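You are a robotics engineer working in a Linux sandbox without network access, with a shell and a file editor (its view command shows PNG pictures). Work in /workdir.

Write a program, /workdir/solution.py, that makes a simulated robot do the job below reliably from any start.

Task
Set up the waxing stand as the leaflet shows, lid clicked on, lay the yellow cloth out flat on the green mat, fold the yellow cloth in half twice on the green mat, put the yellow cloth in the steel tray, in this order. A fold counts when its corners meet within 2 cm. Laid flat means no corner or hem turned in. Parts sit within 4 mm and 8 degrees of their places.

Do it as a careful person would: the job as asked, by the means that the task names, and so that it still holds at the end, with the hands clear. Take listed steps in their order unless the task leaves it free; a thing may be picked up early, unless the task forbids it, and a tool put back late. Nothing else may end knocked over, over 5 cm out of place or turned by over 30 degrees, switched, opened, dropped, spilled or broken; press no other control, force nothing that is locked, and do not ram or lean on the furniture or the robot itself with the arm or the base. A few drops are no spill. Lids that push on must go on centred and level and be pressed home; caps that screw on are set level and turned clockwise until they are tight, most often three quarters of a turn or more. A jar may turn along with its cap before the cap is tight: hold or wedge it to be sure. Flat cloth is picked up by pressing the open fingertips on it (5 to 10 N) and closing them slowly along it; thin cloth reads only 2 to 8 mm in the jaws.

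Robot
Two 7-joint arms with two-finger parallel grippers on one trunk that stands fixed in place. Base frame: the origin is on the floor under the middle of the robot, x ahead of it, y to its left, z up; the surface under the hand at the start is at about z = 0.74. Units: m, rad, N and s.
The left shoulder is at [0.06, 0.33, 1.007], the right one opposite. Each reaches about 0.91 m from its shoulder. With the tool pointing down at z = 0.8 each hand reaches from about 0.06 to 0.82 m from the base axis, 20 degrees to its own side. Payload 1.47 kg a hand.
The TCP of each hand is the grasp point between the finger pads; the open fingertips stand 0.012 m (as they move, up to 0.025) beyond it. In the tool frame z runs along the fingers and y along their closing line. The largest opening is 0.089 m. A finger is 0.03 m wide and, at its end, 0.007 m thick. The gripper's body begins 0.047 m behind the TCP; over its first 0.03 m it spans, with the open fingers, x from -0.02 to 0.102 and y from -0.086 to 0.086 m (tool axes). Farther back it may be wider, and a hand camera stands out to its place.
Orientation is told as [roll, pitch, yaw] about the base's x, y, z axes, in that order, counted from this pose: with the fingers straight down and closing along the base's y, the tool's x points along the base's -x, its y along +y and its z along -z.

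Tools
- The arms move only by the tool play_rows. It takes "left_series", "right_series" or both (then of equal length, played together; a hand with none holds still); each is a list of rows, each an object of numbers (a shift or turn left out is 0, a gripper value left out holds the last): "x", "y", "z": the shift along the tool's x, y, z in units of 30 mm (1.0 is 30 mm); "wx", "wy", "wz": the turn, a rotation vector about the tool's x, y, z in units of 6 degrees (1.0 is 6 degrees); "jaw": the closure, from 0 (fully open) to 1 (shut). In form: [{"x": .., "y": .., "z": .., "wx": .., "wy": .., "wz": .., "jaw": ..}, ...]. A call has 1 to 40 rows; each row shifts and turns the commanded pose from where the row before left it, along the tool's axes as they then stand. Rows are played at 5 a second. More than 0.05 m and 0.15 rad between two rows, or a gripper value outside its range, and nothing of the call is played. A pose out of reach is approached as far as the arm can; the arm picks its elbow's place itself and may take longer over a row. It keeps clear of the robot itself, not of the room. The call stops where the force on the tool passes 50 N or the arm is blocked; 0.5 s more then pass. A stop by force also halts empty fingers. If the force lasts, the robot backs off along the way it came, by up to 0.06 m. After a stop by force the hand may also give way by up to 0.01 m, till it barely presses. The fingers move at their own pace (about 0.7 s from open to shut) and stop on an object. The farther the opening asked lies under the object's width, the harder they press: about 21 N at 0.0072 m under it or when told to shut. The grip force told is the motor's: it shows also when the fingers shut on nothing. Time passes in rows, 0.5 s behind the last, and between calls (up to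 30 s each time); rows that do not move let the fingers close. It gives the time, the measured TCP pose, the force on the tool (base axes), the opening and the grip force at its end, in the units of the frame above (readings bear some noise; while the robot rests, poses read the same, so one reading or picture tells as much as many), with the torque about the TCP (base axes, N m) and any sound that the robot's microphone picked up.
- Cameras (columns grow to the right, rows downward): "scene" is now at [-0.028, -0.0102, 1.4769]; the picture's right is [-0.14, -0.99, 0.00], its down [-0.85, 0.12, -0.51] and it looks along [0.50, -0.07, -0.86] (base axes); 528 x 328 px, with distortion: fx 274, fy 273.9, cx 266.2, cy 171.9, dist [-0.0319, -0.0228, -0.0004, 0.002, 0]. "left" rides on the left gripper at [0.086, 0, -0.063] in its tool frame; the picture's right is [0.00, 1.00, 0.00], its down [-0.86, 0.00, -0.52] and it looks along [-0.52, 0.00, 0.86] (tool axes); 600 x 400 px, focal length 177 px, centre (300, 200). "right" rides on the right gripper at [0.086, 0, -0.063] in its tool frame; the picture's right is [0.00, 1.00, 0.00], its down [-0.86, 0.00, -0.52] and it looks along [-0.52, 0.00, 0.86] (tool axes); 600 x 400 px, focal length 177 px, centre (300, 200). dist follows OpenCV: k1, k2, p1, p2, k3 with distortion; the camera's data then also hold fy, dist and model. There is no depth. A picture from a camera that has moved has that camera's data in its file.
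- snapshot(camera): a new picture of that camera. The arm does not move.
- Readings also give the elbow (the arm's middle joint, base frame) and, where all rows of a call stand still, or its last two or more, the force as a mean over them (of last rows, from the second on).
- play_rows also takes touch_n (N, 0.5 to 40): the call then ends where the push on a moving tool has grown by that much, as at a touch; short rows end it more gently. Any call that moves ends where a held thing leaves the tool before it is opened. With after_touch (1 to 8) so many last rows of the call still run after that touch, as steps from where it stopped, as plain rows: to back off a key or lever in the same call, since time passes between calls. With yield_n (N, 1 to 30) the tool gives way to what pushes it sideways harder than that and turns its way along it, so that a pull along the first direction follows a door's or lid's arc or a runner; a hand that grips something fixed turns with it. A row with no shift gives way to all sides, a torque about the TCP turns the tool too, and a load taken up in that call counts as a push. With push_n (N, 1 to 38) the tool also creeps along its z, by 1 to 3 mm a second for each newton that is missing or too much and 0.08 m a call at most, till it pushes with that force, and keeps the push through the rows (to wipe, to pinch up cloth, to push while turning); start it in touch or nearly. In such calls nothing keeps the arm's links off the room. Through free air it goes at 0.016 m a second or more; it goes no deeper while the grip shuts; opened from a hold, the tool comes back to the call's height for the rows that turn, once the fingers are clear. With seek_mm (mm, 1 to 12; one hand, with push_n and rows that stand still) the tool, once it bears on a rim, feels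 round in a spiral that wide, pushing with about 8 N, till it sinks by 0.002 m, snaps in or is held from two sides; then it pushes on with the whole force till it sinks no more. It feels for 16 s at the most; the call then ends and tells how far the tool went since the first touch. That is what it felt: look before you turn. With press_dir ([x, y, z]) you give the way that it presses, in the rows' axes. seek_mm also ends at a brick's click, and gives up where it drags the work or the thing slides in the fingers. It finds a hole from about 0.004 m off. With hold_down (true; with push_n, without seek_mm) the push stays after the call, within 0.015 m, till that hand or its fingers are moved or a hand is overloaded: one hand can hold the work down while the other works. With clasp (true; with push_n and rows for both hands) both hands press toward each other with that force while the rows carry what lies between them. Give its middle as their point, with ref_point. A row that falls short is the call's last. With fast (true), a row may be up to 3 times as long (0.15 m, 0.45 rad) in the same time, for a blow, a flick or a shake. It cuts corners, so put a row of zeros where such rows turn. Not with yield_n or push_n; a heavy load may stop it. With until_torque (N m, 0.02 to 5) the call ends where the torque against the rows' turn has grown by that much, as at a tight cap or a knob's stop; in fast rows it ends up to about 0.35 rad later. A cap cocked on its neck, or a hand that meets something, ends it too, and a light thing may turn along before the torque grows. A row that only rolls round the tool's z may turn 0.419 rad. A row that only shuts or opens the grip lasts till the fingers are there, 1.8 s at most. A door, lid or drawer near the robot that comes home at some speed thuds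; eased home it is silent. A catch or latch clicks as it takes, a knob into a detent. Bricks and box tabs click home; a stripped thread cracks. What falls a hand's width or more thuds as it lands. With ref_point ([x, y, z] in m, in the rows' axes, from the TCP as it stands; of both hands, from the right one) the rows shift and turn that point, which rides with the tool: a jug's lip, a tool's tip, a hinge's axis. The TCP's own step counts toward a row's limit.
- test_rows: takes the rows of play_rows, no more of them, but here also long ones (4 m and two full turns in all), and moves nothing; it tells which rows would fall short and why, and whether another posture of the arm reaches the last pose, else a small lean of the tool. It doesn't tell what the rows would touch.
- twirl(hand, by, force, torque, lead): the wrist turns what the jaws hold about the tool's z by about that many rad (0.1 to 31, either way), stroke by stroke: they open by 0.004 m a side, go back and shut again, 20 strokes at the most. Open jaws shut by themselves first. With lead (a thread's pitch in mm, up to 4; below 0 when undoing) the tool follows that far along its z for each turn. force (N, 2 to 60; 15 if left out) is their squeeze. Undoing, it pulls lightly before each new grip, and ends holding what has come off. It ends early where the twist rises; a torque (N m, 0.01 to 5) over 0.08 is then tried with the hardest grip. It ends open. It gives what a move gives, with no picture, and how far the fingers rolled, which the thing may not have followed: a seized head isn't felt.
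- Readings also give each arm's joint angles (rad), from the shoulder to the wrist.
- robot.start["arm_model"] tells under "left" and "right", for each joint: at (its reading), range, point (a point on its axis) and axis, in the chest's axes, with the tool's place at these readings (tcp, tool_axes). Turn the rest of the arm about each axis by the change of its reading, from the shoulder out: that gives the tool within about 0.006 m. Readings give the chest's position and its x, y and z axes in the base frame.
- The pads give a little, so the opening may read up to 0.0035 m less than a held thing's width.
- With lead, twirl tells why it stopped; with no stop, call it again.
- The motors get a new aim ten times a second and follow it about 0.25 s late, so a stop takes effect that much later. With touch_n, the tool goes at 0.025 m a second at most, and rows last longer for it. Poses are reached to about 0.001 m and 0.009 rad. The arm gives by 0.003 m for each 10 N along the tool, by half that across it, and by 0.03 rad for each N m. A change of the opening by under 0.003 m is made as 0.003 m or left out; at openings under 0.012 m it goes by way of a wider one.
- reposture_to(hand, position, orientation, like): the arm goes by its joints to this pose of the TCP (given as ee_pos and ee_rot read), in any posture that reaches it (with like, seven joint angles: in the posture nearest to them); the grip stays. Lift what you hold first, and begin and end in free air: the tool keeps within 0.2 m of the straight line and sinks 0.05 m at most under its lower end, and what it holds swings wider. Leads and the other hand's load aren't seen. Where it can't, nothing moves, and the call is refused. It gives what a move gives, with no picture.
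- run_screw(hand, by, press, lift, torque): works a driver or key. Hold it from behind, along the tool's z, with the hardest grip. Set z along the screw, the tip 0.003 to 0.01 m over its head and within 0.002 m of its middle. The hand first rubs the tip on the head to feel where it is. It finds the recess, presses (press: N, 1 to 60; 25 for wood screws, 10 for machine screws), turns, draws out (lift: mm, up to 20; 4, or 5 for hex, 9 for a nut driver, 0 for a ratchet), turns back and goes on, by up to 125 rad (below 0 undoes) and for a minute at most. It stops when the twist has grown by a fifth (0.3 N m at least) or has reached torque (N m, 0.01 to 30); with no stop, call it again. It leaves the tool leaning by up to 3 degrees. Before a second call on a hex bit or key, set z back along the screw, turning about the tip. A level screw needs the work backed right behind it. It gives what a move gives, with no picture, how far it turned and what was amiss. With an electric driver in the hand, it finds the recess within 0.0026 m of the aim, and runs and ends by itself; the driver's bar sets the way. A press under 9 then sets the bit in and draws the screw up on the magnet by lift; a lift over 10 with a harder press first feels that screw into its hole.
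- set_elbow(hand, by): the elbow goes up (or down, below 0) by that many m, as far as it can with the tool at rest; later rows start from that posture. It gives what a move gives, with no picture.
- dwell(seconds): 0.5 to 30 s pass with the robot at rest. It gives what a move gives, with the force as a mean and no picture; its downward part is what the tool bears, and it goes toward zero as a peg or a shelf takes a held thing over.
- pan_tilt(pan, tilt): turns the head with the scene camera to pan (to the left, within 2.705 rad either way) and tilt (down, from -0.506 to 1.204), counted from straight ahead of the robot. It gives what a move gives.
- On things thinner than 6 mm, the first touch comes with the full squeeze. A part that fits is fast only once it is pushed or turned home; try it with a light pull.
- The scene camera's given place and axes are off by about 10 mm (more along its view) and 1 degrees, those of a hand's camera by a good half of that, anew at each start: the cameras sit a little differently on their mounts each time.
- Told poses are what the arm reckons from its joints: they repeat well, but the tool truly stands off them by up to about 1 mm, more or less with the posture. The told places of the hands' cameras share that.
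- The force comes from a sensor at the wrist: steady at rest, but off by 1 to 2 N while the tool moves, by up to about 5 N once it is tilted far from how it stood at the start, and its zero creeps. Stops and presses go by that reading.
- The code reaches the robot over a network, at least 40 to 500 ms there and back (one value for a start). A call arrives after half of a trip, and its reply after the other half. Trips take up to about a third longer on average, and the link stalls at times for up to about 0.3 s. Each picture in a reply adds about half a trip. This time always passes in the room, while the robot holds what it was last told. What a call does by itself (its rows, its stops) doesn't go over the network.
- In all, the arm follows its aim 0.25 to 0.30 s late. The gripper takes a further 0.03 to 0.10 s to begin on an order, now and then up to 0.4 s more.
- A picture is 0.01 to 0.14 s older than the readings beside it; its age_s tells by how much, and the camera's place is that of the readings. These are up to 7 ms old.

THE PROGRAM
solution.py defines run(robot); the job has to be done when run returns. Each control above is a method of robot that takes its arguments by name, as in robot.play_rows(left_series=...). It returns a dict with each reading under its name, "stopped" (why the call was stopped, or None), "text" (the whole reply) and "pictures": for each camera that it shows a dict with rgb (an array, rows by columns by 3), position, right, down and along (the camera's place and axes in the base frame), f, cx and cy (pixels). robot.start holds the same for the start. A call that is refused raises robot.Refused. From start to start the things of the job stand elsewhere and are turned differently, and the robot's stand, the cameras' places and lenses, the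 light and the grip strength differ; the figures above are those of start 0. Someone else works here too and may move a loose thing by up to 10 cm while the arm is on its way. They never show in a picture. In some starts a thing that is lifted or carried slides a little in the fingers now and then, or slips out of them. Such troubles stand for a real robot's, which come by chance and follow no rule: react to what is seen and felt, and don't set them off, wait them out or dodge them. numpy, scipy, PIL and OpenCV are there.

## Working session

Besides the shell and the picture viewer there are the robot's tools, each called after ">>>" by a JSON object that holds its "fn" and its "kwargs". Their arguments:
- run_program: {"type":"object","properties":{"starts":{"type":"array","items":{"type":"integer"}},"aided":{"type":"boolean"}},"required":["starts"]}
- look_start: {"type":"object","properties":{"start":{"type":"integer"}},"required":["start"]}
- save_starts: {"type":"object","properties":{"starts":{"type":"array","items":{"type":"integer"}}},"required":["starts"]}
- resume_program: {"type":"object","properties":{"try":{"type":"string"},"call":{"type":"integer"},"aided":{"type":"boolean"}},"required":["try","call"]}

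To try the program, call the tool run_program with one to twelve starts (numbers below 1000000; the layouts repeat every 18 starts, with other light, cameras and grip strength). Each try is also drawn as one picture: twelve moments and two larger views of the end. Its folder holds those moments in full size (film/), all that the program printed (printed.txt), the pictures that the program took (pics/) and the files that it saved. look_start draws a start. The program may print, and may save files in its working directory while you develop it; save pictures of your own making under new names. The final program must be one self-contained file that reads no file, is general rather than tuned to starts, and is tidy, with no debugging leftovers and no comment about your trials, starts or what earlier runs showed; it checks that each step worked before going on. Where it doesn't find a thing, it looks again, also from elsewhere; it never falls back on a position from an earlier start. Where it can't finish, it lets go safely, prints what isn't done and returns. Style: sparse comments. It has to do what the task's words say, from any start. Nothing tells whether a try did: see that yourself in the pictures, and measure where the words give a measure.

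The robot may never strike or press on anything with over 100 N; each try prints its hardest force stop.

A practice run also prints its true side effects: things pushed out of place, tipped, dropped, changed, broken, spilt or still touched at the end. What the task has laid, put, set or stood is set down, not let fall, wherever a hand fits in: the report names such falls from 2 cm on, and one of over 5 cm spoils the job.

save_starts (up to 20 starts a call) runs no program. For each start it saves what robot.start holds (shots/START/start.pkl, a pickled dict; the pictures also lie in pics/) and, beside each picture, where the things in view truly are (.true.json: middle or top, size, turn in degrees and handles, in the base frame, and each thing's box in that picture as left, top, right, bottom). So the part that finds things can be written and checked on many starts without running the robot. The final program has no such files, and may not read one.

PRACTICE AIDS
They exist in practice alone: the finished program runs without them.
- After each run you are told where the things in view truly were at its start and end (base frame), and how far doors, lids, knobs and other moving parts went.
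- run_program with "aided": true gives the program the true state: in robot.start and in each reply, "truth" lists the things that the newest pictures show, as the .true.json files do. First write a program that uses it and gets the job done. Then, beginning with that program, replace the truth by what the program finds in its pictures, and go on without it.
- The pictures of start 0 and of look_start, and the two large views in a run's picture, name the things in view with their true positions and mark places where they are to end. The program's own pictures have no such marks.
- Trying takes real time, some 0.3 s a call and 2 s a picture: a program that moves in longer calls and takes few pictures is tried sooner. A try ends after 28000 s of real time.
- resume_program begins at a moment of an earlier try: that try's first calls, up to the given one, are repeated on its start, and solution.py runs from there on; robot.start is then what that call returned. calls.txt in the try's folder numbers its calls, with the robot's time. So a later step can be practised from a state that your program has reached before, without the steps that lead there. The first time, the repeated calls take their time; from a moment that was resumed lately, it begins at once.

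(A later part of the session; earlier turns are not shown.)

```bash
cd /workdir; sed -n 1,480p dev/cloth.py
```

```text
CLOTH = 0.316
LYING = MAT_TOP + 0.002
SHUT = fingertip(0)
CORNERS = np.array([[1, -1], [1, 1], [-1, 1], [-1, -1]])


class Slipped(Trouble):
    pass


def across(v):
    return np.array([-v[1], v[0]])


def swung(pose, lean):
    """The pose leaned further about the shut fingertips."""
    leaned = Pose(pose.p, pose.yaw, pose.lean + lean)
    return leaned.shifted(SHUT * (pose.R[:, 2] - leaned.R[:, 2]))


def hands_apart(poses, width=0.003):
    return clearance(poses['left'], width, hand_points(poses['right'], width))


class Silhouette:
    """The largest yellow patch around a point, as seen from above."""

    def __init__(self, views, centre, half, z=LYING, cell=0.001, least=0.35):
        plan = self.plan = Plan(centre - half, centre + half, cell)
        total = weights = 0
        for view in views:
            laid = plan.of(view, view.tone('yellow'), z)
            weight = np.isfinite(laid) / np.linalg.norm(level(plan.xy, z) - view.position, axis=-1) ** 8
            total, weights = total + weight * np.nan_to_num(laid), weights + weight
        image = cv2.GaussianBlur((total / np.maximum(weights, 1e-9)).astype(np.float32), (0, 0), 1)
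        labels, count = ndimage.label(ndimage.binary_opening(image > least, iterations=2))
        self.mask = ndimage.binary_fill_holes(labels == 1 + np.argmax(np.bincount(labels.ravel(), minlength=2)[1:]))
        self.share = self.mask.sum() * (cell / CLOTH) ** 2
        if self:
            self.mask |= ndimage.binary_dilation(self.mask, iterations=4, mask=image > least)
            edge = max(cv2.findContours(self.mask.astype(np.uint8), cv2.RETR_EXTERNAL, cv2.CHAIN_APPROX_NONE)[0], key=len)
            self.points, self.edge = plan.xy[self.mask], plan.xy[edge[:, 0, 1], edge[:, 0, 0]]
            self.centre = self.points.mean(0)
            self.whole = not (ndimage.binary_dilation(self.mask, iterations=2) & (weights == 0)).any()

    def __bool__(self):
        return bool(self.share > 0.03)

    def thickest(self):
        depth = ndimage.distance_transform_edt(self.mask)
        return self.plan.xy[np.unravel_index(depth.argmax(), depth.shape)]

    def tip(self, way, within=0.05):
        """The point that lies farthest that way, and the direction from it into the cloth."""
        reach = self.edge @ unit(way)
        tip = self.edge[reach > reach.max() - 0.0015]
        tip = tip[np.linalg.norm(tip - tip[len(tip) // 2], axis=1) < 0.02].mean(0)
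        return tip, unit(self.points[np.linalg.norm(self.points - tip, axis=1) < within].mean(0) - tip)

    def crossing(self, point, way, within=0.02):
        """Where the outline is met from the point, going that way."""
        beside = self.edge[np.abs((self.edge - point) @ across(way)) < within]
        reach = (beside - point) @ way
        return point + way * np.median(reach[reach > reach.max() - 0.03])

    def line(self, a, b, begin, end):
        """A straight fit to the outline beside that part of the way from a to b, as a point and a direction."""
        way = unit(b - a)
        along, off = (self.edge - a) @ way, (self.edge - a) @ across(way)
        use = (along > begin) & (along < end) & (np.abs(off) < 0.035)
        if use.sum() < 10:
            return a, way
        slope, offset = np.polyfit(along[use], off[use], 1)
        return a + offset * across(way), unit(way + slope * across(way))

    def corners(self, yaw=0.0, begin=0.02, end=0.08):
        """The four tips, anticlockwise from the far right, and where the hems beside them would meet."""
        tips = np.array([self.tip(turned(way, yaw))[0] for way in CORNERS])
        meets = []
        for i, tip in enumerate(tips):
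            (p, u), (q, v) = (self.line(tip, tips[(i + k) % 4], begin, end) for k in (1, -1))
            meet = p + u * ((q - p) @ across(v)) / np.copysign(max(abs(u @ across(v)), 0.3), u @ across(v))
            meets.append(meet if np.linalg.norm(meet - tip) < 0.04 else tip)
        return tips, np.array(meets)


class Pinch:
    """The pads land on two points; the second stays where it is, unless they are to meet half way."""

    def __init__(self, outer, inner, yaw=None, centred=False, lean=0.0, step=0.0):
        self.way, self.width = unit(inner - outer), np.linalg.norm(inner - outer)
        self.middle, self.yaw, self.lean, self.step = (outer + inner) / 2, yaw, lean, step
        self.shift = 0 if centred else self.width / 2

    @staticmethod
    def around(point, way, width, yaw=None):
        return Pinch(point - width / 2 * way, point + width / 2 * way, yaw, centred=True)

    @staticmethod
    def inside(point, inward, begin, end, yaw=None, centred=False, lean=0.0, step=0.0):
        return Pinch(point + begin * inward, point + end * inward, yaw, centred, lean, step)


class Cloth:
    """Handles the cloth with both hands."""

    def __init__(self, site):
        self.site, self.body = site, site.body
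        self.tray, self.pinched = None, {}
        self.centre = site.mat[:2] + [np.interp(site.mat[0], (0.42, 0.58), (0.015, -0.015)), -0.008]

    def spot(self, ahead, aside, z):
        return at(self.centre + [ahead, aside], z)

    def aside(self, hand):
        side = SIDE[hand]
        y = side * max(0.42, side * self.centre[1] + 0.42)
        self.site.travel(hand, Pose([0.36, y, 1.05], side * 1.6), floor=0.92)

    def look_at(self, hand, point, height=0.2, yaw=None, half=0.2, **options):
        view = self.site.look_from(hand, at(point, MAT_TOP + height), yaw, jaw=1)
        return Silhouette([view], np.asarray(point[:2]), half, **options)

    def survey(self):
        """Both hands look at their halves of the mat."""
        mat = self.site.mat
        self.bring({h: Pose(at(mat[:2] + [0.05 - 0.1 * mat[0], side * 0.16], 0.945), side * np.pi / 2, (0, -side * 0.18))
                    for h, side in SIDE.items()}, jaw=1)
        seen = Silhouette([self.site.look(h) for h in HANDS], mat[:2], 0.25)
        if seen:
            tips, meets = seen.corners()
            log('survey', round(seen.share, 3), seen.whole, 'blunt', (np.linalg.norm(tips - meets, axis=1) * 1000).round(), 'sides', (np.linalg.norm(tips - np.roll(tips, -1, 0), axis=1) * 1000).round()); cloth_truth(); show(seen, *tips, *meets)
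        return seen

    def bring(self, poses, jaw=None, floor=0.81):
        """Takes empty hands to their poses; together if the way is clear."""
        site, body = self.site, self.body
        if len(poses) == 2:
            routes = {h: [drawn_in(h, p.raised(max(p.p[2], floor))) for p in (body.aim[h], goal)] + [goal] for h, goal in poses.items()}
            tracks, cloud = body.steps(routes, 0.05), site.cloud()
            if all(hands_apart(dict(zip(tracks, pair)), 0.06) > 0.015 and
                   all(site.room(p, 0.06, cloud) > 0.008 and stretch(h, p) > 0.135 for h, p in zip(tracks, pair))
                   for pair in zip(*tracks.values())) and body.follow(routes, jaw=jaw, rest=2):
                return [site.tuck(h) for h in poses]
        for hand in sorted(poses, key=lambda h: -site.room(poses[h], OPENING, site.other_hand(h))):
            if not site.travel(hand, poses[hand], floor, jaw.get(hand) if isinstance(jaw, dict) else jaw):
                site.travel(hand, poses[hand], floor + 0.05)

    @staticmethod
    def touching(hand, point, yaw, width, z, least=0.0):
        """The pose that has the fingertips' lowest edge at the point, leaning across the jaws if the reach needs it."""
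        way = heading(yaw) * np.sign(np.cos(yaw - azimuth(hand, point)))
        if stretch(hand, Pose(at(point, z + SHUT), yaw)) < 0.17:
            way = -way
        for lean in np.arange(least, 0.7, 0.02):
            pose = Pose(at(point, z), yaw, lean * way)
            low = fingertip(width) * pose.R[:, 2] - 0.015 * at(way * np.cos(lean) * min(0.7, 8 * lean), np.sin(lean))
            pose = pose.shifted(-low)
            if 0.17 < stretch(hand, pose) and stretch(hand, pose.shifted(0.04 * UP)) < ARM_SPAN:
                break
        return pose

    def pinch_pose(self, hand, pinch, z, cloud):
        options = []
        for turn in (-np.pi / 2, np.pi / 2):
            yaw = own_yaw(hand, pinch.middle, bearing(pinch.way) + turn)
            pose = self.touching(hand, pinch.middle, yaw, pinch.width, z, pinch.lean)
            pose = swung(pose, pinch.step / (pinch.width + 0.007) * pinch.way)
            wish = self.body.aim[hand].yaw if pinch.yaw is None else pinch.yaw
            cost = strain(hand, pose) + abs(yaw - wish) * (0.2 if pinch.yaw is None else 2)
            options.append((cost + 500 * max(0, 0.01 - self.site.room(pose, pinch.width, cloud)), turn, pose))
        return min(options)[2]

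    def press(self, poses, jaws, push):
        """Sets the fingertips down on the cloth."""
        body = self.body
        self.bring({h: p.shifted(0.04 * UP) for h, p in poses.items()}, {h: jaws[h] for h in poses})
        body.follow({h: [p] for h, p in poses.items()}, step=0.02, rest=1)
        self.bear(jaws, push)

    def bear(self, jaws, push):
        for _ in range(3):
            self.slide({h: self.body.aim[h] for h in jaws}, {h: [jaw] * 5 for h, jaw in jaws.items()}, push)
            if all(self.body.force(h)[2] > push / 2 for h in jaws):
                break

    def slide(self, goals, jaws, push):
        """Moves the hands along the table and their jaws through the given closures, pressing all the while."""
        body, series = self.body, {}
        for hand, goal in goals.items():
            rows = body.rows_through([body.aim[hand].toward(goal, t) for t in np.linspace(0, 1, len(jaws[hand]) + 1)])
            series[hand + '_series'] = [dict(row, jaw=float(j)) for row, j in zip(rows + [{}] * 2, np.pad(jaws[hand], (0, 2), 'edge'))]
        way = {'press_dir': [float(v) for v in -body.aim[hand].R[2]]} if len(goals) == 1 else {}
        body.call('play_rows', **series, push_n=push, **way)
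        body.aim.update({h: body.pose(h) for h in goals})

    def drag(self, shifts, jaws, push):
        self.slide({h: self.body.aim[h].shifted(at(shift, 0)) for h, shift in shifts.items()}, jaws, push)

    def imbalance(self, hand):
        """Where the load lies between the pads, from -1 to 1 along the tool's y."""
        body, R = self.body, self.body.aim[hand].R
        force, torque = body.force(hand) @ R, np.array(body.state[hand + '_torque']) @ R
        return float(np.clip((torque[0] + SHUT * force[1]) / min(force[2], -1) / (body.width(hand) / 2 + 0.0035), -1, 1))

    def level_pads(self, jaws, push):
        """Rocks the hands till both pads bear: one that only hovers doesn't take the cloth along."""
        aim = self.body.aim
        for gain in (0.022, 0.018, 0.018, 0.015, 0.015):
            off = {h: self.imbalance(h) for h in jaws}
            log('  imbalance', np.array(list(off.values())).round(2), [self.body.force(h)[2] for h in jaws])
            if max(map(abs, off.values())) < 0.25:
                break
            self.slide({h: swung(aim[h], gain * o * abs(o) ** 0.5 * aim[h].R[:2, 1]) for h, o in off.items()},
                       {h: [j] * 2 for h, j in jaws.items()}, push)

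    def rise(self, hands, by=0.04, **options):
        self.body.follow({h: [drawn_in(h, self.body.aim[h].shifted(by * UP))] for h in hands}, step=0.02, **options)

    def pinch(self, pinches, push=7, top=LYING, **options):
        """Pinches up the cloth and lifts it a little; tells whether each of the hands has it."""
        poses, cloud = {}, self.site.cloud()
        for hand, pinch in pinches.items():
            other = [self.site.other_hand(hand)] * (len(pinches) == 1) + [hand_points(p, pinch.width) for p in poses.values()]
            poses[hand] = self.pinch_pose(hand, pinch, top + 0.004, np.concatenate([cloud] + other))
        if len(poses) == 2 and hands_apart(poses, pinch.width) < 0.008:
            log('too close')
            return False
        self.press(poses, {h: jaw_for(p.width) for h, p in pinches.items()}, push)
        return self.gather(pinches, push, **options)

    def close(self, pinches, push):
        jaws = {h: jaw_for(p.width) for h, p in pinches.items()}
        if not any(p.step for p in pinches.values()):
            self.level_pads(jaws, push)
        self.drag({h: p.shift * p.way for h, p in pinches.items()}, {h: np.linspace(j, 1, 9)[1:] for h, j in jaws.items()}, push)
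        self.pinched.update({h: self.body.aim[h] for h in pinches})
        log('pinched', [(self.body.aim[h].p, self.body.aim[h].lean.round(2), self.body.width(h)) for h in pinches])
        for _ in range(2):
            self.rise(pinches, 0.012, jaw=1, rest=2)
            if all(self.body.width(h) < 0.004 for h in pinches):
                break
        log('lifted', [self.body.width(h) for h in pinches]); cloth_truth()

    def close_again(self, pinches, push):
        """Lets the pinched ridge stand and gathers more cloth into it."""
        body, jaws = self.body, {h: jaw_for(p.width) for h, p in pinches.items()}
        goals = {h: self.pinched[h].shifted(at(p.middle - self.fingertips(h), 0.004)) for h, p in pinches.items()}
        body.follow({h: [body.aim[h]] * 2 + [p.raised(body.aim[h].p[2]), p] for h, p in goals.items()}, jaw=jaws, step=0.01)
        self.bear(jaws, push)
        self.close(pinches, push)

    def fingertips(self, hand):
        pose = self.pinched[hand]
        return (pose.p + SHUT * pose.R[:, 2])[:2]

    def gather(self, pinches, push, firm=0.0014, wider=0.032):
        """Closes the pads along the cloth; a hand that has too little of it gathers more at the same place."""
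        self.close(pinches, push)
        for _ in range(2):
            weak = {h: Pinch.around(self.fingertips(h), p.way, wider) for h, p in pinches.items() if self.body.width(h) < firm}
            if weak:
                self.close_again(weak, push)
            firm = 0.0014
        return self.holding(*pinches)

    def holding(self, *hands):
        return all(self.body.width(h) > 0.001 for h in hands)

    def carry(self, routes, step=0.03, **options):
        body = self.body
        for leg in zip(*routes.values()):
            for _ in range(3):
                arrived = body.follow({h: [p] for h, p in zip(routes, leg)}, step=step, **options)
                if not self.holding(*routes):
                    raise Slipped('the cloth slipped out of the fingers')
                for hand in routes:
                    self.site.tuck(hand)
                if arrived:
                    break

    @staticmethod
    def held(hand, point, yaw):
        return reaching(hand, point, yaw, most=1.2)

    def let_go(self, *hands):
        self.body.grip(hands, [jaw_for(0.03)] * 2)
        self.rise(hands, 0.06)

    def find(self):
        """Looks for the cloth with the head; gives a point on it."""
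        site = self.site
        for pan, tilt in ((-0.35, 0.95), (0, 1.0), (-0.7, 0.9), (0.4, 0.9)):
            self.body.call('pan_tilt', pan=pan, tilt=tilt)
            seen = Silhouette([site.look('scene')], site.mat[:2] + [0, -0.1], 0.55, TABLE + 0.025, 0.004, 0.5)
            if seen.share > 0.06:
                return seen.thickest()
        raise Trouble('the yellow cloth is not to be seen')

    def view_heap(self):
        """Finds the cloth, and at first the tray that it lies in."""
        site, point = self.site, self.find()
        for attempt in range(4):
            view = site.look_from('right', at(point, 1.08 + 0.03 * attempt), jaw=1, behind=0.06)
            for place in TRAY.search([view], point - 0.12, point + 0.12) if self.tray is None else []:
                self.tray = place
            seen = Silhouette([view], point, 0.27, TABLE + 0.015, least=0.45)
            if seen and seen.whole and self.tray is not None:
                break
            point = seen.centre if seen else self.find()
        if not seen:
            raise Trouble('the yellow cloth is not to be seen')
        return seen

    def over_rim(self, point):
        """How far the point lies outside the tray's rim, and the way along the rim there."""
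        local = turned(point - self.tray[:2], -self.tray[2])
        return np.abs(local).max() - 0.109, heading(self.tray[2] + np.pi / 2 * (abs(local[0]) > abs(local[1])))

    def take_heap(self):
        """Takes the cloth with the right hand by the tip that sticks out most; gives the way from there into it."""
        for attempt in range(5):
            seen = self.view_heap()
            middle = self.tray[:2] if self.over_rim(seen.centre)[0] < 0 else seen.centre
            tip, inward = seen.tip(max(seen.edge - middle, key=np.linalg.norm), 0.06)
            place = tip + (0.038 + 0.012 * attempt) * inward
            outside, along = self.over_rim(place)
            log('heap', self.tray, tip, inward, place, outside, seen.whole); show(seen, tip, place)
            yaw = -1.45 * np.pi - wrap(np.pi / 2 - bearing(inward))
            if self.pinch({'right': Pinch.around(place, along if abs(outside) < 0.04 else across(inward), 0.044, yaw)},
                          top=TABLE + 0.03, firm=0.0018, wider=0.06 if outside > 0.04 else 0.04):
                return inward
            self.let_go('right')
        raise Trouble('the cloth could not be picked up')

    def trail(self, inward):
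        """Lets the cloth hang from the right hand and draws it out over the mat to the right, its flaps beneath."""
        here, ahead = self.body.aim['right'], np.interp(self.centre[0], (0.4, 0.65), (0.04, -0.1))
        start, end = self.spot(ahead, 0.13, 1.19), self.spot(ahead, -0.35, 0.84)
        way = [at((here.p + start) / 2 if here.p[1] > self.centre[1] - 0.2 else here.p, start[2]), start]
        way += list(np.linspace(start - 0.06 * UP, end, 4))
        yaw = np.clip(wrap(here.yaw + np.pi / 2 - bearing(inward) + np.pi) - np.pi, azimuth('right', start) - 5.9, -1.0)
        log('trail', round(here.yaw, 2), round(yaw, 2))
        yaws = np.interp(range(len(way)), (0, 1), (here.yaw, yaw))
        self.carry({'right': [self.held('right', p, yaw) for p, yaw in zip(way, yaws)]}, step=0.04)
        log('trailed'); cloth_truth()
        return end[:2]

    def take_tip(self, way, above, yaw, depth):
        """Pinches a single layer by the tip that points that way, with the left hand."""
        for deeper in (0, 0.014, 0.028):
            seen = self.look_at('left', above, 0.22, yaw)
            if not seen:
                return False
            tip, inward = seen.tip(way, 0.06)
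            log('tip', tip, inward); show(seen, tip)
            pinch = Pinch.around(tip + (depth + deeper) * inward, across(inward), 0.04, yaw)
            if self.pinch({'left': pinch}, firm=0.0018, wider=0.06) and (self.body.width('left') < 0.00235 or way[1] or deeper):
                return True
            self.let_go('left')
        return False

    def pair(self, ahead, z, gap, yaws):
        return {h: [self.held(h, self.spot(ahead, side * gap / 2, z), yaws[h])] for h, side in SIDE.items()}

    def tension(self):
        return (self.body.force('right') - self.body.force('left'))[1] / 2

    def hang(self, ahead, depth, apart, yaws):
        """Lifts the cloth till it hangs taut between the hands; gives their height and distance."""
        body, top = self.body, MAT_TOP + SHUT + depth + 0.015
        here = {h: body.aim[h] for h in HANDS}
        gap = np.clip(np.linalg.norm(here['left'].p - here['right'].p) - 0.015, 0.15, apart)
        there = self.pair(ahead, top, gap, yaws)
        for turn in (0.5, 1, 0):
            half = {h: self.held(h, (here[h].p + there[h][0].p) / 2 + 0.03 * UP, here[h].toward(there[h][0], turn).yaw) for h in HANDS}
            room = min(hands_apart(dict(zip(HANDS, pair))) for pair in zip(*body.steps({h: [half[h]] + there[h] for h in HANDS}, 0.05).values()))
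            if room > 0.008:
                break
        else:
            raise Slipped('the hands are in the way of each other')
        self.carry({h: [half[h]] + there[h] for h in HANDS}, rest=2)
        slack, trace = self.tension(), []
        while gap < apart - 0.001:
            gap = min(apart, gap + 0.009)
            self.carry(self.pair(ahead, top, gap, yaws), rest=2)
            trace.append(round(self.tension() - slack, 1))
            if self.tension() > slack + 1.2:
                gap -= 0.006
                break
        log('hanging', round(gap, 3), 'room', round(room, 3), round(slack, 1), trace); cloth_truth()
        return top, gap

    def lay(self, begin, end, depth, apart, yaws, low=0.825):
        begin, end = np.clip([begin, end], 0.23 - self.centre[0], [0.88, 0.9] - self.centre[0])
        top, gap = self.hang(begin, depth, apart, yaws)
        for share in (0, 0.5, 1):
            self.carry(self.pair(begin + share * (end - begin), top - 0.025 + share * (low - top + 0.025), gap, yaws))
        log('laid'); cloth_truth()
        return gap

    def open_up(self):
        """From any state to lying roughly open, with two corners free at the near side."""
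        self.aside('left')
        hand, yaws = self.trail(self.take_heap()), {h: side * np.pi for h, side in SIDE.items()}
        if not self.take_tip([0, 1], hand + [0, 0.36], 4.7, 0.042):
            return False
        self.lay(-0.19, 0.11, 0.27, 0.36, yaws)
        self.let_go('left')
        if not self.take_tip([-1, 0], self.spot(0.02, 0.02, 0), np.pi, 0.05):
            return False
        self.lay(-0.19, 0.14, 0.31, 0.255, yaws)
        self.let_go(*HANDS)
        return True

    def turn_over(self, seen):
        """Lifts the cloth by its near tips and lays it away from the robot, so that the other two come to lie near."""
        tips = {h: seen.tip([-1, side]) for h, side in SIDE.items()}
        if not self.pinch({h: Pinch.around(tip + 0.042 * inward, across(inward), 0.04, SIDE[h] * 0.85 * np.pi) for h, (tip, inward) in tips.items()},
                          firm=0.0018, wider=0.06):
            return False
        self.lay(-0.19, 0.14, 0.31, 0.34, {h: side * np.pi for h, side in SIDE.items()})
        self.let_go(*HANDS)
        return True

    def spread(self, seen):
        """Lifts the cloth by its near corners, lays it down again and smooths out the pinches."""
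        outer, inner, yaws = 0.014, 0.052, {'left': 0.25 * np.pi, 'right': -1.25 * np.pi}
        if not self.pinch({h: Pinch.inside(*seen.tip([-1, side]), outer, inner, yaws[h]) for h, side in SIDE.items()}):
            return False
        end = inner / np.sqrt(2) - CLOTH / 2
        gap = self.lay(0.19, end + 0.025, CLOTH, -2 * end, yaws, low=0.8)
        self.carry(self.pair(end + 0.012, 0.79, gap, yaws))
        self.carry(self.pair(end + 0.024, 0.772, gap, yaws), step=0.006)
        self.bear({h: 1 for h in HANDS}, 4); cloth_truth('down')
        jaws = np.linspace(jaw_for(0.012), jaw_for(inner - outer), 8)
        self.drag({h: unit([-1, side]) * (inner - outer) / 2 for h, side in SIDE.items()}, {h: jaws for h in HANDS}, 4)
        cloth_truth('opened')
        self.drag({h: np.array([-0.024, side * 0.003]) for h, side in SIDE.items()}, {h: jaws[[-1] * 6] for h in HANDS}, 4)
        self.rise(HANDS)
        return True

    def square_up(self, seen):
        """Draws the corners to those of a true square, each pair of opposite ones together."""
        tips, meets = seen.corners()
        model, middle = CORNERS * CLOTH / 2, meets.mean(0)
        yaw = np.angle(np.sum(((meets - middle) @ [1, 1j]) * np.conj(model @ [1, 1j])))
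        shifts = self.centre + np.clip(middle - self.centre, -0.015, 0.015) + turned(model, np.clip(yaw, -0.05, 0.05)) - meets
        log('shifts', (shifts * 1000).round().tolist(), 'blunt', (np.linalg.norm(meets - tips, axis=1) * 1000).round())
        pairs = sorted(({'left': 1, 'right': 3}, {'left': 2, 'right': 0}), key=lambda p: np.linalg.norm(meets[p['left']] - meets[p['right']]))
        moved = False
        for pair in pairs:
            if max(np.linalg.norm(shifts[i]) for i in pair.values()) > 0.006:
                points = {h: meets[i] + 0.045 * unit(middle - meets[i]) for h, i in pair.items()}
                self.press({h: self.touching(h, p, azimuth(h, p) + SIDE[h] * (0.6 if np.linalg.norm(p - SHOULDER[h][:2]) < 0.66 else 3.14), 0, LYING + 0.004) for h, p in points.items()},
                           {h: 1 for h in HANDS}, 4)
                steps = int(max(np.linalg.norm(shifts[i]) for i in pair.values()) / 0.006) + 2
                self.drag({h: shifts[i] for h, i in pair.items()}, {h: [1] * steps for h in HANDS}, 4)
                self.rise(HANDS)
                moved = True
        return moved

    def pull(self, points, shifts, push=15):
        """Presses on the cloth at two points and draws them apart."""
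        cloud, options = self.site.cloud(), {}
        for hand, point in points.items():
            poses = [self.touching(hand, point, own_yaw(hand, point, yaw), 0, LYING + 0.004) for yaw in np.arange(8) * np.pi / 4]
            options[hand] = [(strain(hand, p) + 500 * max(0, 0.015 - self.site.room(p, 0, cloud)) + 0.2 * abs(p.yaw - self.body.aim[hand].yaw), p) for p in poses]
        cost, _, poses = min((a + b + 500 * max(0, 0.03 - hands_apart({'left': p, 'right': q})), id(p) + id(q), {'left': p, 'right': q})
                             for a, p in options['left'] for b, q in options['right'] if a + b < 20)
        log('pull', round(cost, 2), [(round(p.yaw, 2), p.lean.round(2)) for p in poses.values()])
        self.press(poses, {h: 1 for h in HANDS}, push)
        for k in range(3):
            self.drag({h: s / 3 for h, s in shifts.items()}, {h: [1] * 2 for h in HANDS}, push)
            log('  force', self.body.force('left'), self.body.force('right')); cloth_truth()
        self.rise(HANDS); cloth_truth()

    def surplus(self, hand, way, outward):
```

```bash
cd /workdir; sed -n 480,640p dev/cloth.py; cat dev/run_cloth.py dev/run_x.py dev/log.py mk.sh lg.sh st.sh
```

```text
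    def surplus(self, hand, way, outward):
        """By how much the hem is longer from the pinch on that way than the other way."""
        view, point, lengths = self.site.look(hand), self.fingertips(hand), []
        for sign in (1, -1):
            seen = Silhouette([view], point + sign * 0.115 * way - 0.02 * outward, 0.08)
            lengths.append(np.linalg.norm(seen.tip(outward + sign * way)[0] - point) if seen else np.nan)
        log('  lengths', hand, (np.array(lengths) * 1000).round())
        return lengths[0] - lengths[1]

    def even_out(self, way, wanted):
        """Gathers more cloth from the longer side, till the pinches part it as wanted."""
        outward = unit(self.fingertips('left') - self.fingertips('right'))
        for _ in range(3):
            off = {h: self.surplus(h, way, side * outward) - wanted for h, side in SIDE.items()}
            again = {h: Pinch.around(self.fingertips(h) + o / 2 * way, way, abs(o) + 0.014) for h, o in off.items() if 0.005 < abs(o) < 0.05}
            if not again:
                break
            self.close_again(again, 7)
        return self.holding(*HANDS)

    def fold(self, way, end):
        """Lifts the cloth by the line between the hands and lays both halves down together, going that way."""
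        body, poses = self.body, self.pinched
        middle = np.mean([self.fingertips(h) for h in HANDS], 0)

        def to(*points, **options):
            self.carry({h: [self.leaning(h, p.shifted(at(xy - middle, z))) for xy, z in points] for h, p in poses.items()}, step=0.02, **options)

        top = CLOTH / 2 + 0.011
        to((middle, top))
        to((end - 0.19 * way, top), rest=3); refresh('right'); cloth_truth('hang')
        to((end - 0.16 * way, top - 0.035), (end, 0.005)); cloth_truth('down')
        body.grip(HANDS, [jaw_for(0.02)])
        body.follow({h: [self.leaning(h, body.aim[h].shifted(at(0.04 * way, z))) for z in (0, 0.05)] for h in HANDS}, step=0.012)

    @staticmethod
    def leaning(hand, pose):
        way = pose.R[:2, 0] * np.sign(pose.R[:2, 0] @ heading(azimuth(hand, pose.p)))
        for lean in np.arange(0, 0.6, 0.02):
            if stretch(hand, swung(pose, lean * way)) < ARM_SPAN:
                break
        return swung(pose, lean * way)

    def fold_once(self, seen, offset=0.007):
        """The far half goes below and is left a little longer, so that its hem can be pinched afterwards."""
        meets = seen.corners()[1]
        middles = {'left': (meets[1] + meets[2]) / 2, 'right': (meets[0] + meets[3]) / 2}
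        left = unit(middles['left'] - middles['right'])
        ahead, surplus = -across(left), offset + 0.0015
        if not (self.pinch({h: Pinch.around(middles[h] - side * 0.014 * left - surplus / 2 * ahead, ahead, 0.04, side * 1.57)
                            for h, side in SIDE.items()}) and self.even_out(ahead, surplus)):
            return False
        self.fold(ahead, self.centre + [np.interp(self.centre[0], (0.42, 0.55), (0.12, 0.02)), 0])
        return True

    def fold_again(self, seen, lean=0.4, inset=0.002, width=0.044):
        meets = seen.corners(begin=0.015, end=0.07)[1]
        hem, fold = (meets[2] + meets[3]) / 2, (meets[0] + meets[1]) / 2
        left = unit(meets[1] + meets[2] - meets[0] - meets[3])
        ahead, middle = -across(left), (hem + fold) / 2
        hem, fold = seen.crossing(middle, -ahead), seen.crossing(middle, ahead)
        near, far = HANDS if fold[1] < 0 and fold[0] > 0.6 or fold[1] < -0.15 else HANDS[::-1]
        log('fold 2', hem, fold, near)
        pinches = {h: Pinch.around(p, left, width, SIDE[h] * np.pi) for h, p in ((near, hem), (far, fold - 0.013 * ahead))}
        edge = Pose(at(hem + (inset + 0.015 * np.cos(lean)) * ahead, LYING + 0.015 * np.sin(lean)), own_yaw(near, hem, bearing(ahead)), lean * ahead)
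        poses = {near: edge.shifted(-(fingertip(width) + 0.003) * edge.R[:, 2]), far: self.pinch_pose(far, pinches[far], LYING + 0.004, self.site.cloud())}
        self.press(poses, {h: jaw_for(width) for h in HANDS}, 7)
        if not (self.gather(pinches, 7) and self.even_out(-left, 0.002)):
            return False
        self.fold(-left, middle - 0.08 * left)
        return True

    def find_tray(self):
        site, near = self.site, self.tray[:2]
        for height, within in ((1.06, 0.13), (1.14, 0.25)):
            view = site.look_from('right', at(near, height), jaw=1, behind=0.06)
            for self.tray in TRAY.search([view], near - within, near + within):
                log('tray', self.tray, TRAY.last, [(t['centre'], t['yaw']) for t in true('steel tray')])
                return
        raise Trouble('the steel tray is not to be seen')

    def stow(self, seen, inset=0.014, width=0.04):
        """Takes the folded cloth by the middle of its last fold and lays it into the tray."""
        body, hand = self.body, 'right'
        meets = seen.corners(begin=0.015, end=0.07)[1]
        fold, hem = (meets[0] + meets[3]) / 2, (meets[1] + meets[2]) / 2
        inward = unit(hem - fold)
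        fold, hem = seen.crossing(fold, -inward), seen.crossing(hem, inward)
        log('stow', fold, hem)
        if not self.pinch({hand: Pinch.around(fold + inset * inward, across(inward), width, -1.5 * np.pi)}, push=9, top=LYING + 0.004):
            return False
        here = body.aim[hand]
        turn = wrap(self.tray[2] - bearing(inward), np.pi / 2)
        way, depth = -turned(inward, turn), CLOTH / 2 - inset
        end, top = depth - CLOTH / 4, MAT_TOP + SHUT + depth + 0.012
        self.carry({hand: [self.held(hand, at(here.p[:2] + 0.04 * k * inward, z), here.yaw) for k, z in ((0.7, top - 0.07), (1, top + 0.025))]}, step=0.02, rest=2)
        refresh(hand); log(body.aim[hand].p); cloth_truth('hang')
        path = ((-0.15, top + 0.025), (-0.14, top - 0.01), (-0.11, top - 0.04), (0, 0.778))
        self.carry({hand: [self.held(hand, at(self.tray[:2] + (end + s) * way, z), here.yaw + turn) for s, z in path]}, step=0.02)
        refresh(hand); cloth_truth('down')
        self.bear({hand: 1}, 4)
        self.drag({hand: np.zeros(2)}, {hand: np.linspace(jaw_for(0.012), jaw_for(width), 6)}, 4)
        self.rise([hand], 0.06)
        return True

    def put_down(self):
        """Lays whatever the hands still hold onto the mat."""
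        body = self.body
        hands = [h for h in HANDS if self.holding(h) and body.width(h) < 0.015]
        if all(body.aim[h].p[2] < 0.82 for h in hands):
            return self.let_go(*HANDS)
        for hand in HANDS:
            if hand not in hands:
                self.aside(hand)
        if hands:
            middle = np.mean([body.aim[h].p for h in hands], 0)
            body.follow({h: [self.held(h, body.aim[h].p - middle + self.spot(0.05, 0, z), body.aim[h].yaw) for z in (max(middle[2], 0.9), 0.8)]
                         for h in hands}, step=0.03)
            self.let_go(*hands)

    @staticmethod
    def outline(seen, **options):
        """The sides' lengths, from the far one anticlockwise, and how blunt each tip is."""
        tips, meets = seen.corners(**options)
        return np.linalg.norm(meets - np.roll(meets, -1, 0), axis=1), np.linalg.norm(tips - meets, axis=1)

    def is_flat(self, seen):
        sides, blunt = self.outline(seen)
        return seen.share > 0.955 and blunt.max() < 0.009 and sides.min() > 0.298

    def attempt(self, step, *args):
        try:
            if step(*args):
                return True
            log('STAGE missed', step.__name__)
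        except Slipped as e:
            log('STAGE slipped', step.__name__, e)
        self.put_down()
        return False

    def lay_out(self, seen=None):
        """Opens the cloth up and spreads it till it lies flat."""
        last, turns = None, 0
        for _ in range(8):
            sides, blunt = self.outline(seen) if seen else (np.zeros(4), None)
            if sides[2] < 0.17 or seen.share < 0.36 or turns > 1 and seen.share < 0.58:
                step, turns = self.open_up, 0
            elif last in (self.open_up, self.turn_over) and seen.share > 0.56 and sides[2] > 0.255 and blunt[2:].max() < 0.011:
                step, turns = self.spread, 0
            elif last == self.spread and seen.share > 0.9:
                step = self.square_up
            else:
                step, turns = self.turn_over, turns + 1
            last = step if self.attempt(step, *[seen] * (step != self.open_up)) else None
            seen = self.survey(); stage(step.__name__)
            if seen and self.is_flat(seen):
                return seen
        raise Trouble('the cloth could not be laid flat')
@guarded
def run(robot):
    b=Body(robot);site=Site(b)
    site.find_mat();log('mat',site.mat)
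    views=site.study_mat('left');site.note_leaflet(views);site.park('left')
    site.study_mat('right');site.park('right');checkpoint(site,'calibrated');log(site.mat,site.leaflet)
    c=Cloth(site)
    seen=c.lay_out()
    ok=c.attempt(c.fold_once,seen); seen=c.survey(); stage('fold1')
    if not ok: return
    ok=c.attempt(c.fold_again,seen); seen=c.survey(); stage('fold2')
    if not ok: return
    c.aside('left'); c.find_tray()
    ok=c.attempt(c.stow,seen)
    site.look_from('right',at(c.tray,1.0),jaw=1,behind=0.06); stage('tray')
@guarded
def run(robot):
    b,site,c=resume(robot,'090_start9'); checkpoint(site,'')
    seen=c.survey()
    tips,m=seen.corners(); mid=m.mean(0)
    P=lambda i,d=0.027: m[i]+d*unit(mid-m[i])
    c.pull({'left':P(0,0.04),'right':P(3)},{'left':np.array([0.03,0]),'right':np.array([-0.012,0])},18)
    seen=c.survey(); stage('pull')
    tips,m=seen.corners(); mid=m.mean(0)
    c.pull({'left':P(1,0.04),'right':P(2)},{'left':np.array([0.03,0]),'right':np.array([-0.012,0])},18)
    seen=c.survey(); stage('pull')
    tips,m=seen.corners(); mid=m.mean(0)
    c.pull({'left':P(2),'right':P(3)},{'left':np.array([0,0.015]),'right':np.array([0,-0.015])},18)
    seen=c.survey(); stage('pull')


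LOG = open('log.txt', 'w')
np.set_printoptions(precision=4, suppress=True, linewidth=200)
BODY = []
def log(*a):
    print('%6.1f' % (BODY[0].state['clock'] if BODY else 0), '#%d' % COUNT[0], *[str(x).replace('np.float64', '').replace('array', '').replace('\n ', '') if not isinstance(x, str) else x for x in a], file=LOG, flush=True)
COUNT = [0]
ELB = {}
def elbow_off(b, h):
    return float(SIDE[h] * (np.array(b.state[h + '_elbow'])[:2] - SHOULDER[h][:2]) @ heading(azimuth(h, b.state[h + '_ee_pos']) + np.pi / 2))
_init, _call = Body.__init__, Body.call
def init(s, robot):
    _init(s, robot); BODY.append(s)
def call(s, name, **k):
    COUNT[0] += 1
    o = _call(s, name, **k)
    for h in HANDS:
        e = elbow_off(s, h)
        if abs(e) > 0.09 and abs(e - ELB.get(h, 0)) > 0.03: log('   elbow', h, round(e, 2), name)
        if abs(e - ELB.get(h, 0)) > 0.03: ELB[h] = e
    extra = [l for l in o['text'].split('\n') if l and not any(l.startswith(w) for w in ('clock', 'left_', 'right_', 'chest', 'head', 'left joints', 'right joints', 'pictures', 'taken'))]
    extra = [e for e in extra if 'changed by as much' not in e and 'stops so far' not in e and not (name == 'set_elbow' and 'out of reach' in e)]
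    if extra: log('   >>', name, [e[:200] for e in extra])
    return o
Body.__init__, Body.call = init, call
def true(name):
    return [t for t in BODY[0].state.get('truth', []) if name in t['name']]
def truth(stand, part, tag):
    b = BODY[0]
    if 'truth' not in b.state: return
    if tag != 'set': b.call('snapshot', camera='left')
    key = {'pot': 'wax pot', 'billet': 'sample billet'}.get(part.name, part.name.split()[-1])
    T = true(key)
    if T:
        p = b.pose('left').p
        t = min(T, key=lambda t: np.linalg.norm(t['centre'] - p))
        s = stand.seat(part.seat)
        log('   TRUE', tag, part.name, 'rel tcp', ((t['centre'] - p) * 1000).round(1), 'rel seat', ((t['centre'][:2] - s[:2]) * 1000).round(1), 'z', t['foot_top_z'], 'tilt', t['tilt'], 'yaw', round(np.degrees(wrap(np.radians(t['yaw']) - s[2], np.pi))))
import pickle
def own():
    c = true('yellow cloth')
    return np.array(c[0]['own_corners']) if c else None
def cloth_truth(tag=''):
    c = true('yellow cloth')
    if c:
        o = own()
        log('   TRUE', tag, c[0]['own_corners'], 'open', c[0]['lies_open'], 'top', c[0]['top_z'], 'd01 12 23 30 02 13', [round(1000 * np.linalg.norm(o[i] - o[j])) for i, j in ((0, 1), (1, 2), (2, 3), (3, 0), (0, 2), (1, 3))])
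SHOWN = [0]
def show(seen, *points):
    im = np.repeat(seen.mask[..., None].astype(np.uint8) * 120, 3, 2)
    def px(p): return tuple(int(v) for v in np.rint((np.asarray(p)[:2] - seen.plan.xy[0, 0]) / seen.plan.cell)[::-1])
    for p in points: cv2.circle(im, px(p), 4, (0, 255, 0), 1)
    if own() is not None:
        for p in own(): cv2.circle(im, px(p), 3, (0, 0, 255), -1)
    SHOWN[0] += 1
    cv2.imwrite('sil_%02d.png' % SHOWN[0], im[::-1, ::-1])
def checkpoint(site, tag):
    pickle.dump({k: v for k, v in vars(site).items() if k != 'body'}, open('site.pkl', 'wb'))
    log('CHECKPOINT', tag)
def resume(robot, run):
    b = Body(robot); site = Site(b)
    vars(site).update(pickle.load(open(f'/workdir/runs/{run}/site.pkl', 'rb')))
    return b, site, Cloth(site)
def refresh(cam='scene'):
    BODY[0].call('snapshot', camera=cam)
def guarded(f):
    def run(robot):
        try: f(robot)
        except Exception:
            import traceback; log('CRASH', traceback.format_exc()[-700:])
    return run
def variant():
    n = int(open('/workdir/dev/variant').read()); open('/workdir/dev/variant', 'w').write(str(n + 1)); log('VARIANT', n); return n
def stage(tag):
    c = true('yellow cloth')
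    if c:
        o = own(); D = lambda i, j, n=3: round(1000 * np.linalg.norm((o[i] - o[j])[:n]))
        P = [(0, 1), (1, 2), (2, 3), (3, 0), (0, 2), (1, 3)]
        log('STAGE', tag, 'open', c[0]['lies_open'], [D(*p) for p in P], 'xy', [D(*p, 2) for p in P] if tag in ('fold1', 'fold2', 'tray') else '', 'z', ((o[:, 2] - 0.744) * 1000).round().astype(int).tolist())
def verbose(*hands):
    inner = Body.call
    def call(s, name, **k):
        o = inner(s, name, **k)
        if name != 'snapshot':
            for h in hands:
                p = s.pose(h); log('    ', name[:4], 'push' if 'push_n' in k else '', h[0], p.p, round(p.yaw, 2), p.lean.round(2), 'q', np.round(s.state[h + '_joint angles'], 2), 'F', s.force(h), 'st', round(stretch(h, p), 3))
        return o
    Body.call = call
#!/bin/bash
cd /workdir; cat dev/motion.py dev/vision.py dev/site.py dev/stand.py $(ls dev/cloth.py 2>/dev/null) dev/log.py > solution.py; cat >> solution.py
python3 -m py_compile solution.py
#!/bin/bash
# lg.sh rundir [full]
if [ -n "$2" ]; then sed -E 's/d01 12 23 30 02 13//' $1/log.txt | cut -c1-250; else sed -E 's/TRUE +[a-z]* ?\[\[.*\]\]/T/; s/d01 12 23 30 02 13//' $1/log.txt | cut -c1-200; fi
#!/bin/bash
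cd /workdir; for d in $(ls -d runs/$1_start* | sort -V); do echo "== $d"; grep -E 'STAGE|CRASH|Error|Trouble|Slipped|Refused' $d/log.txt | sed -E 's/STAGE //; s/^ *[0-9.]+ //; s/ xy  z.*//; s/,//g' | cut -c1-170; done
```

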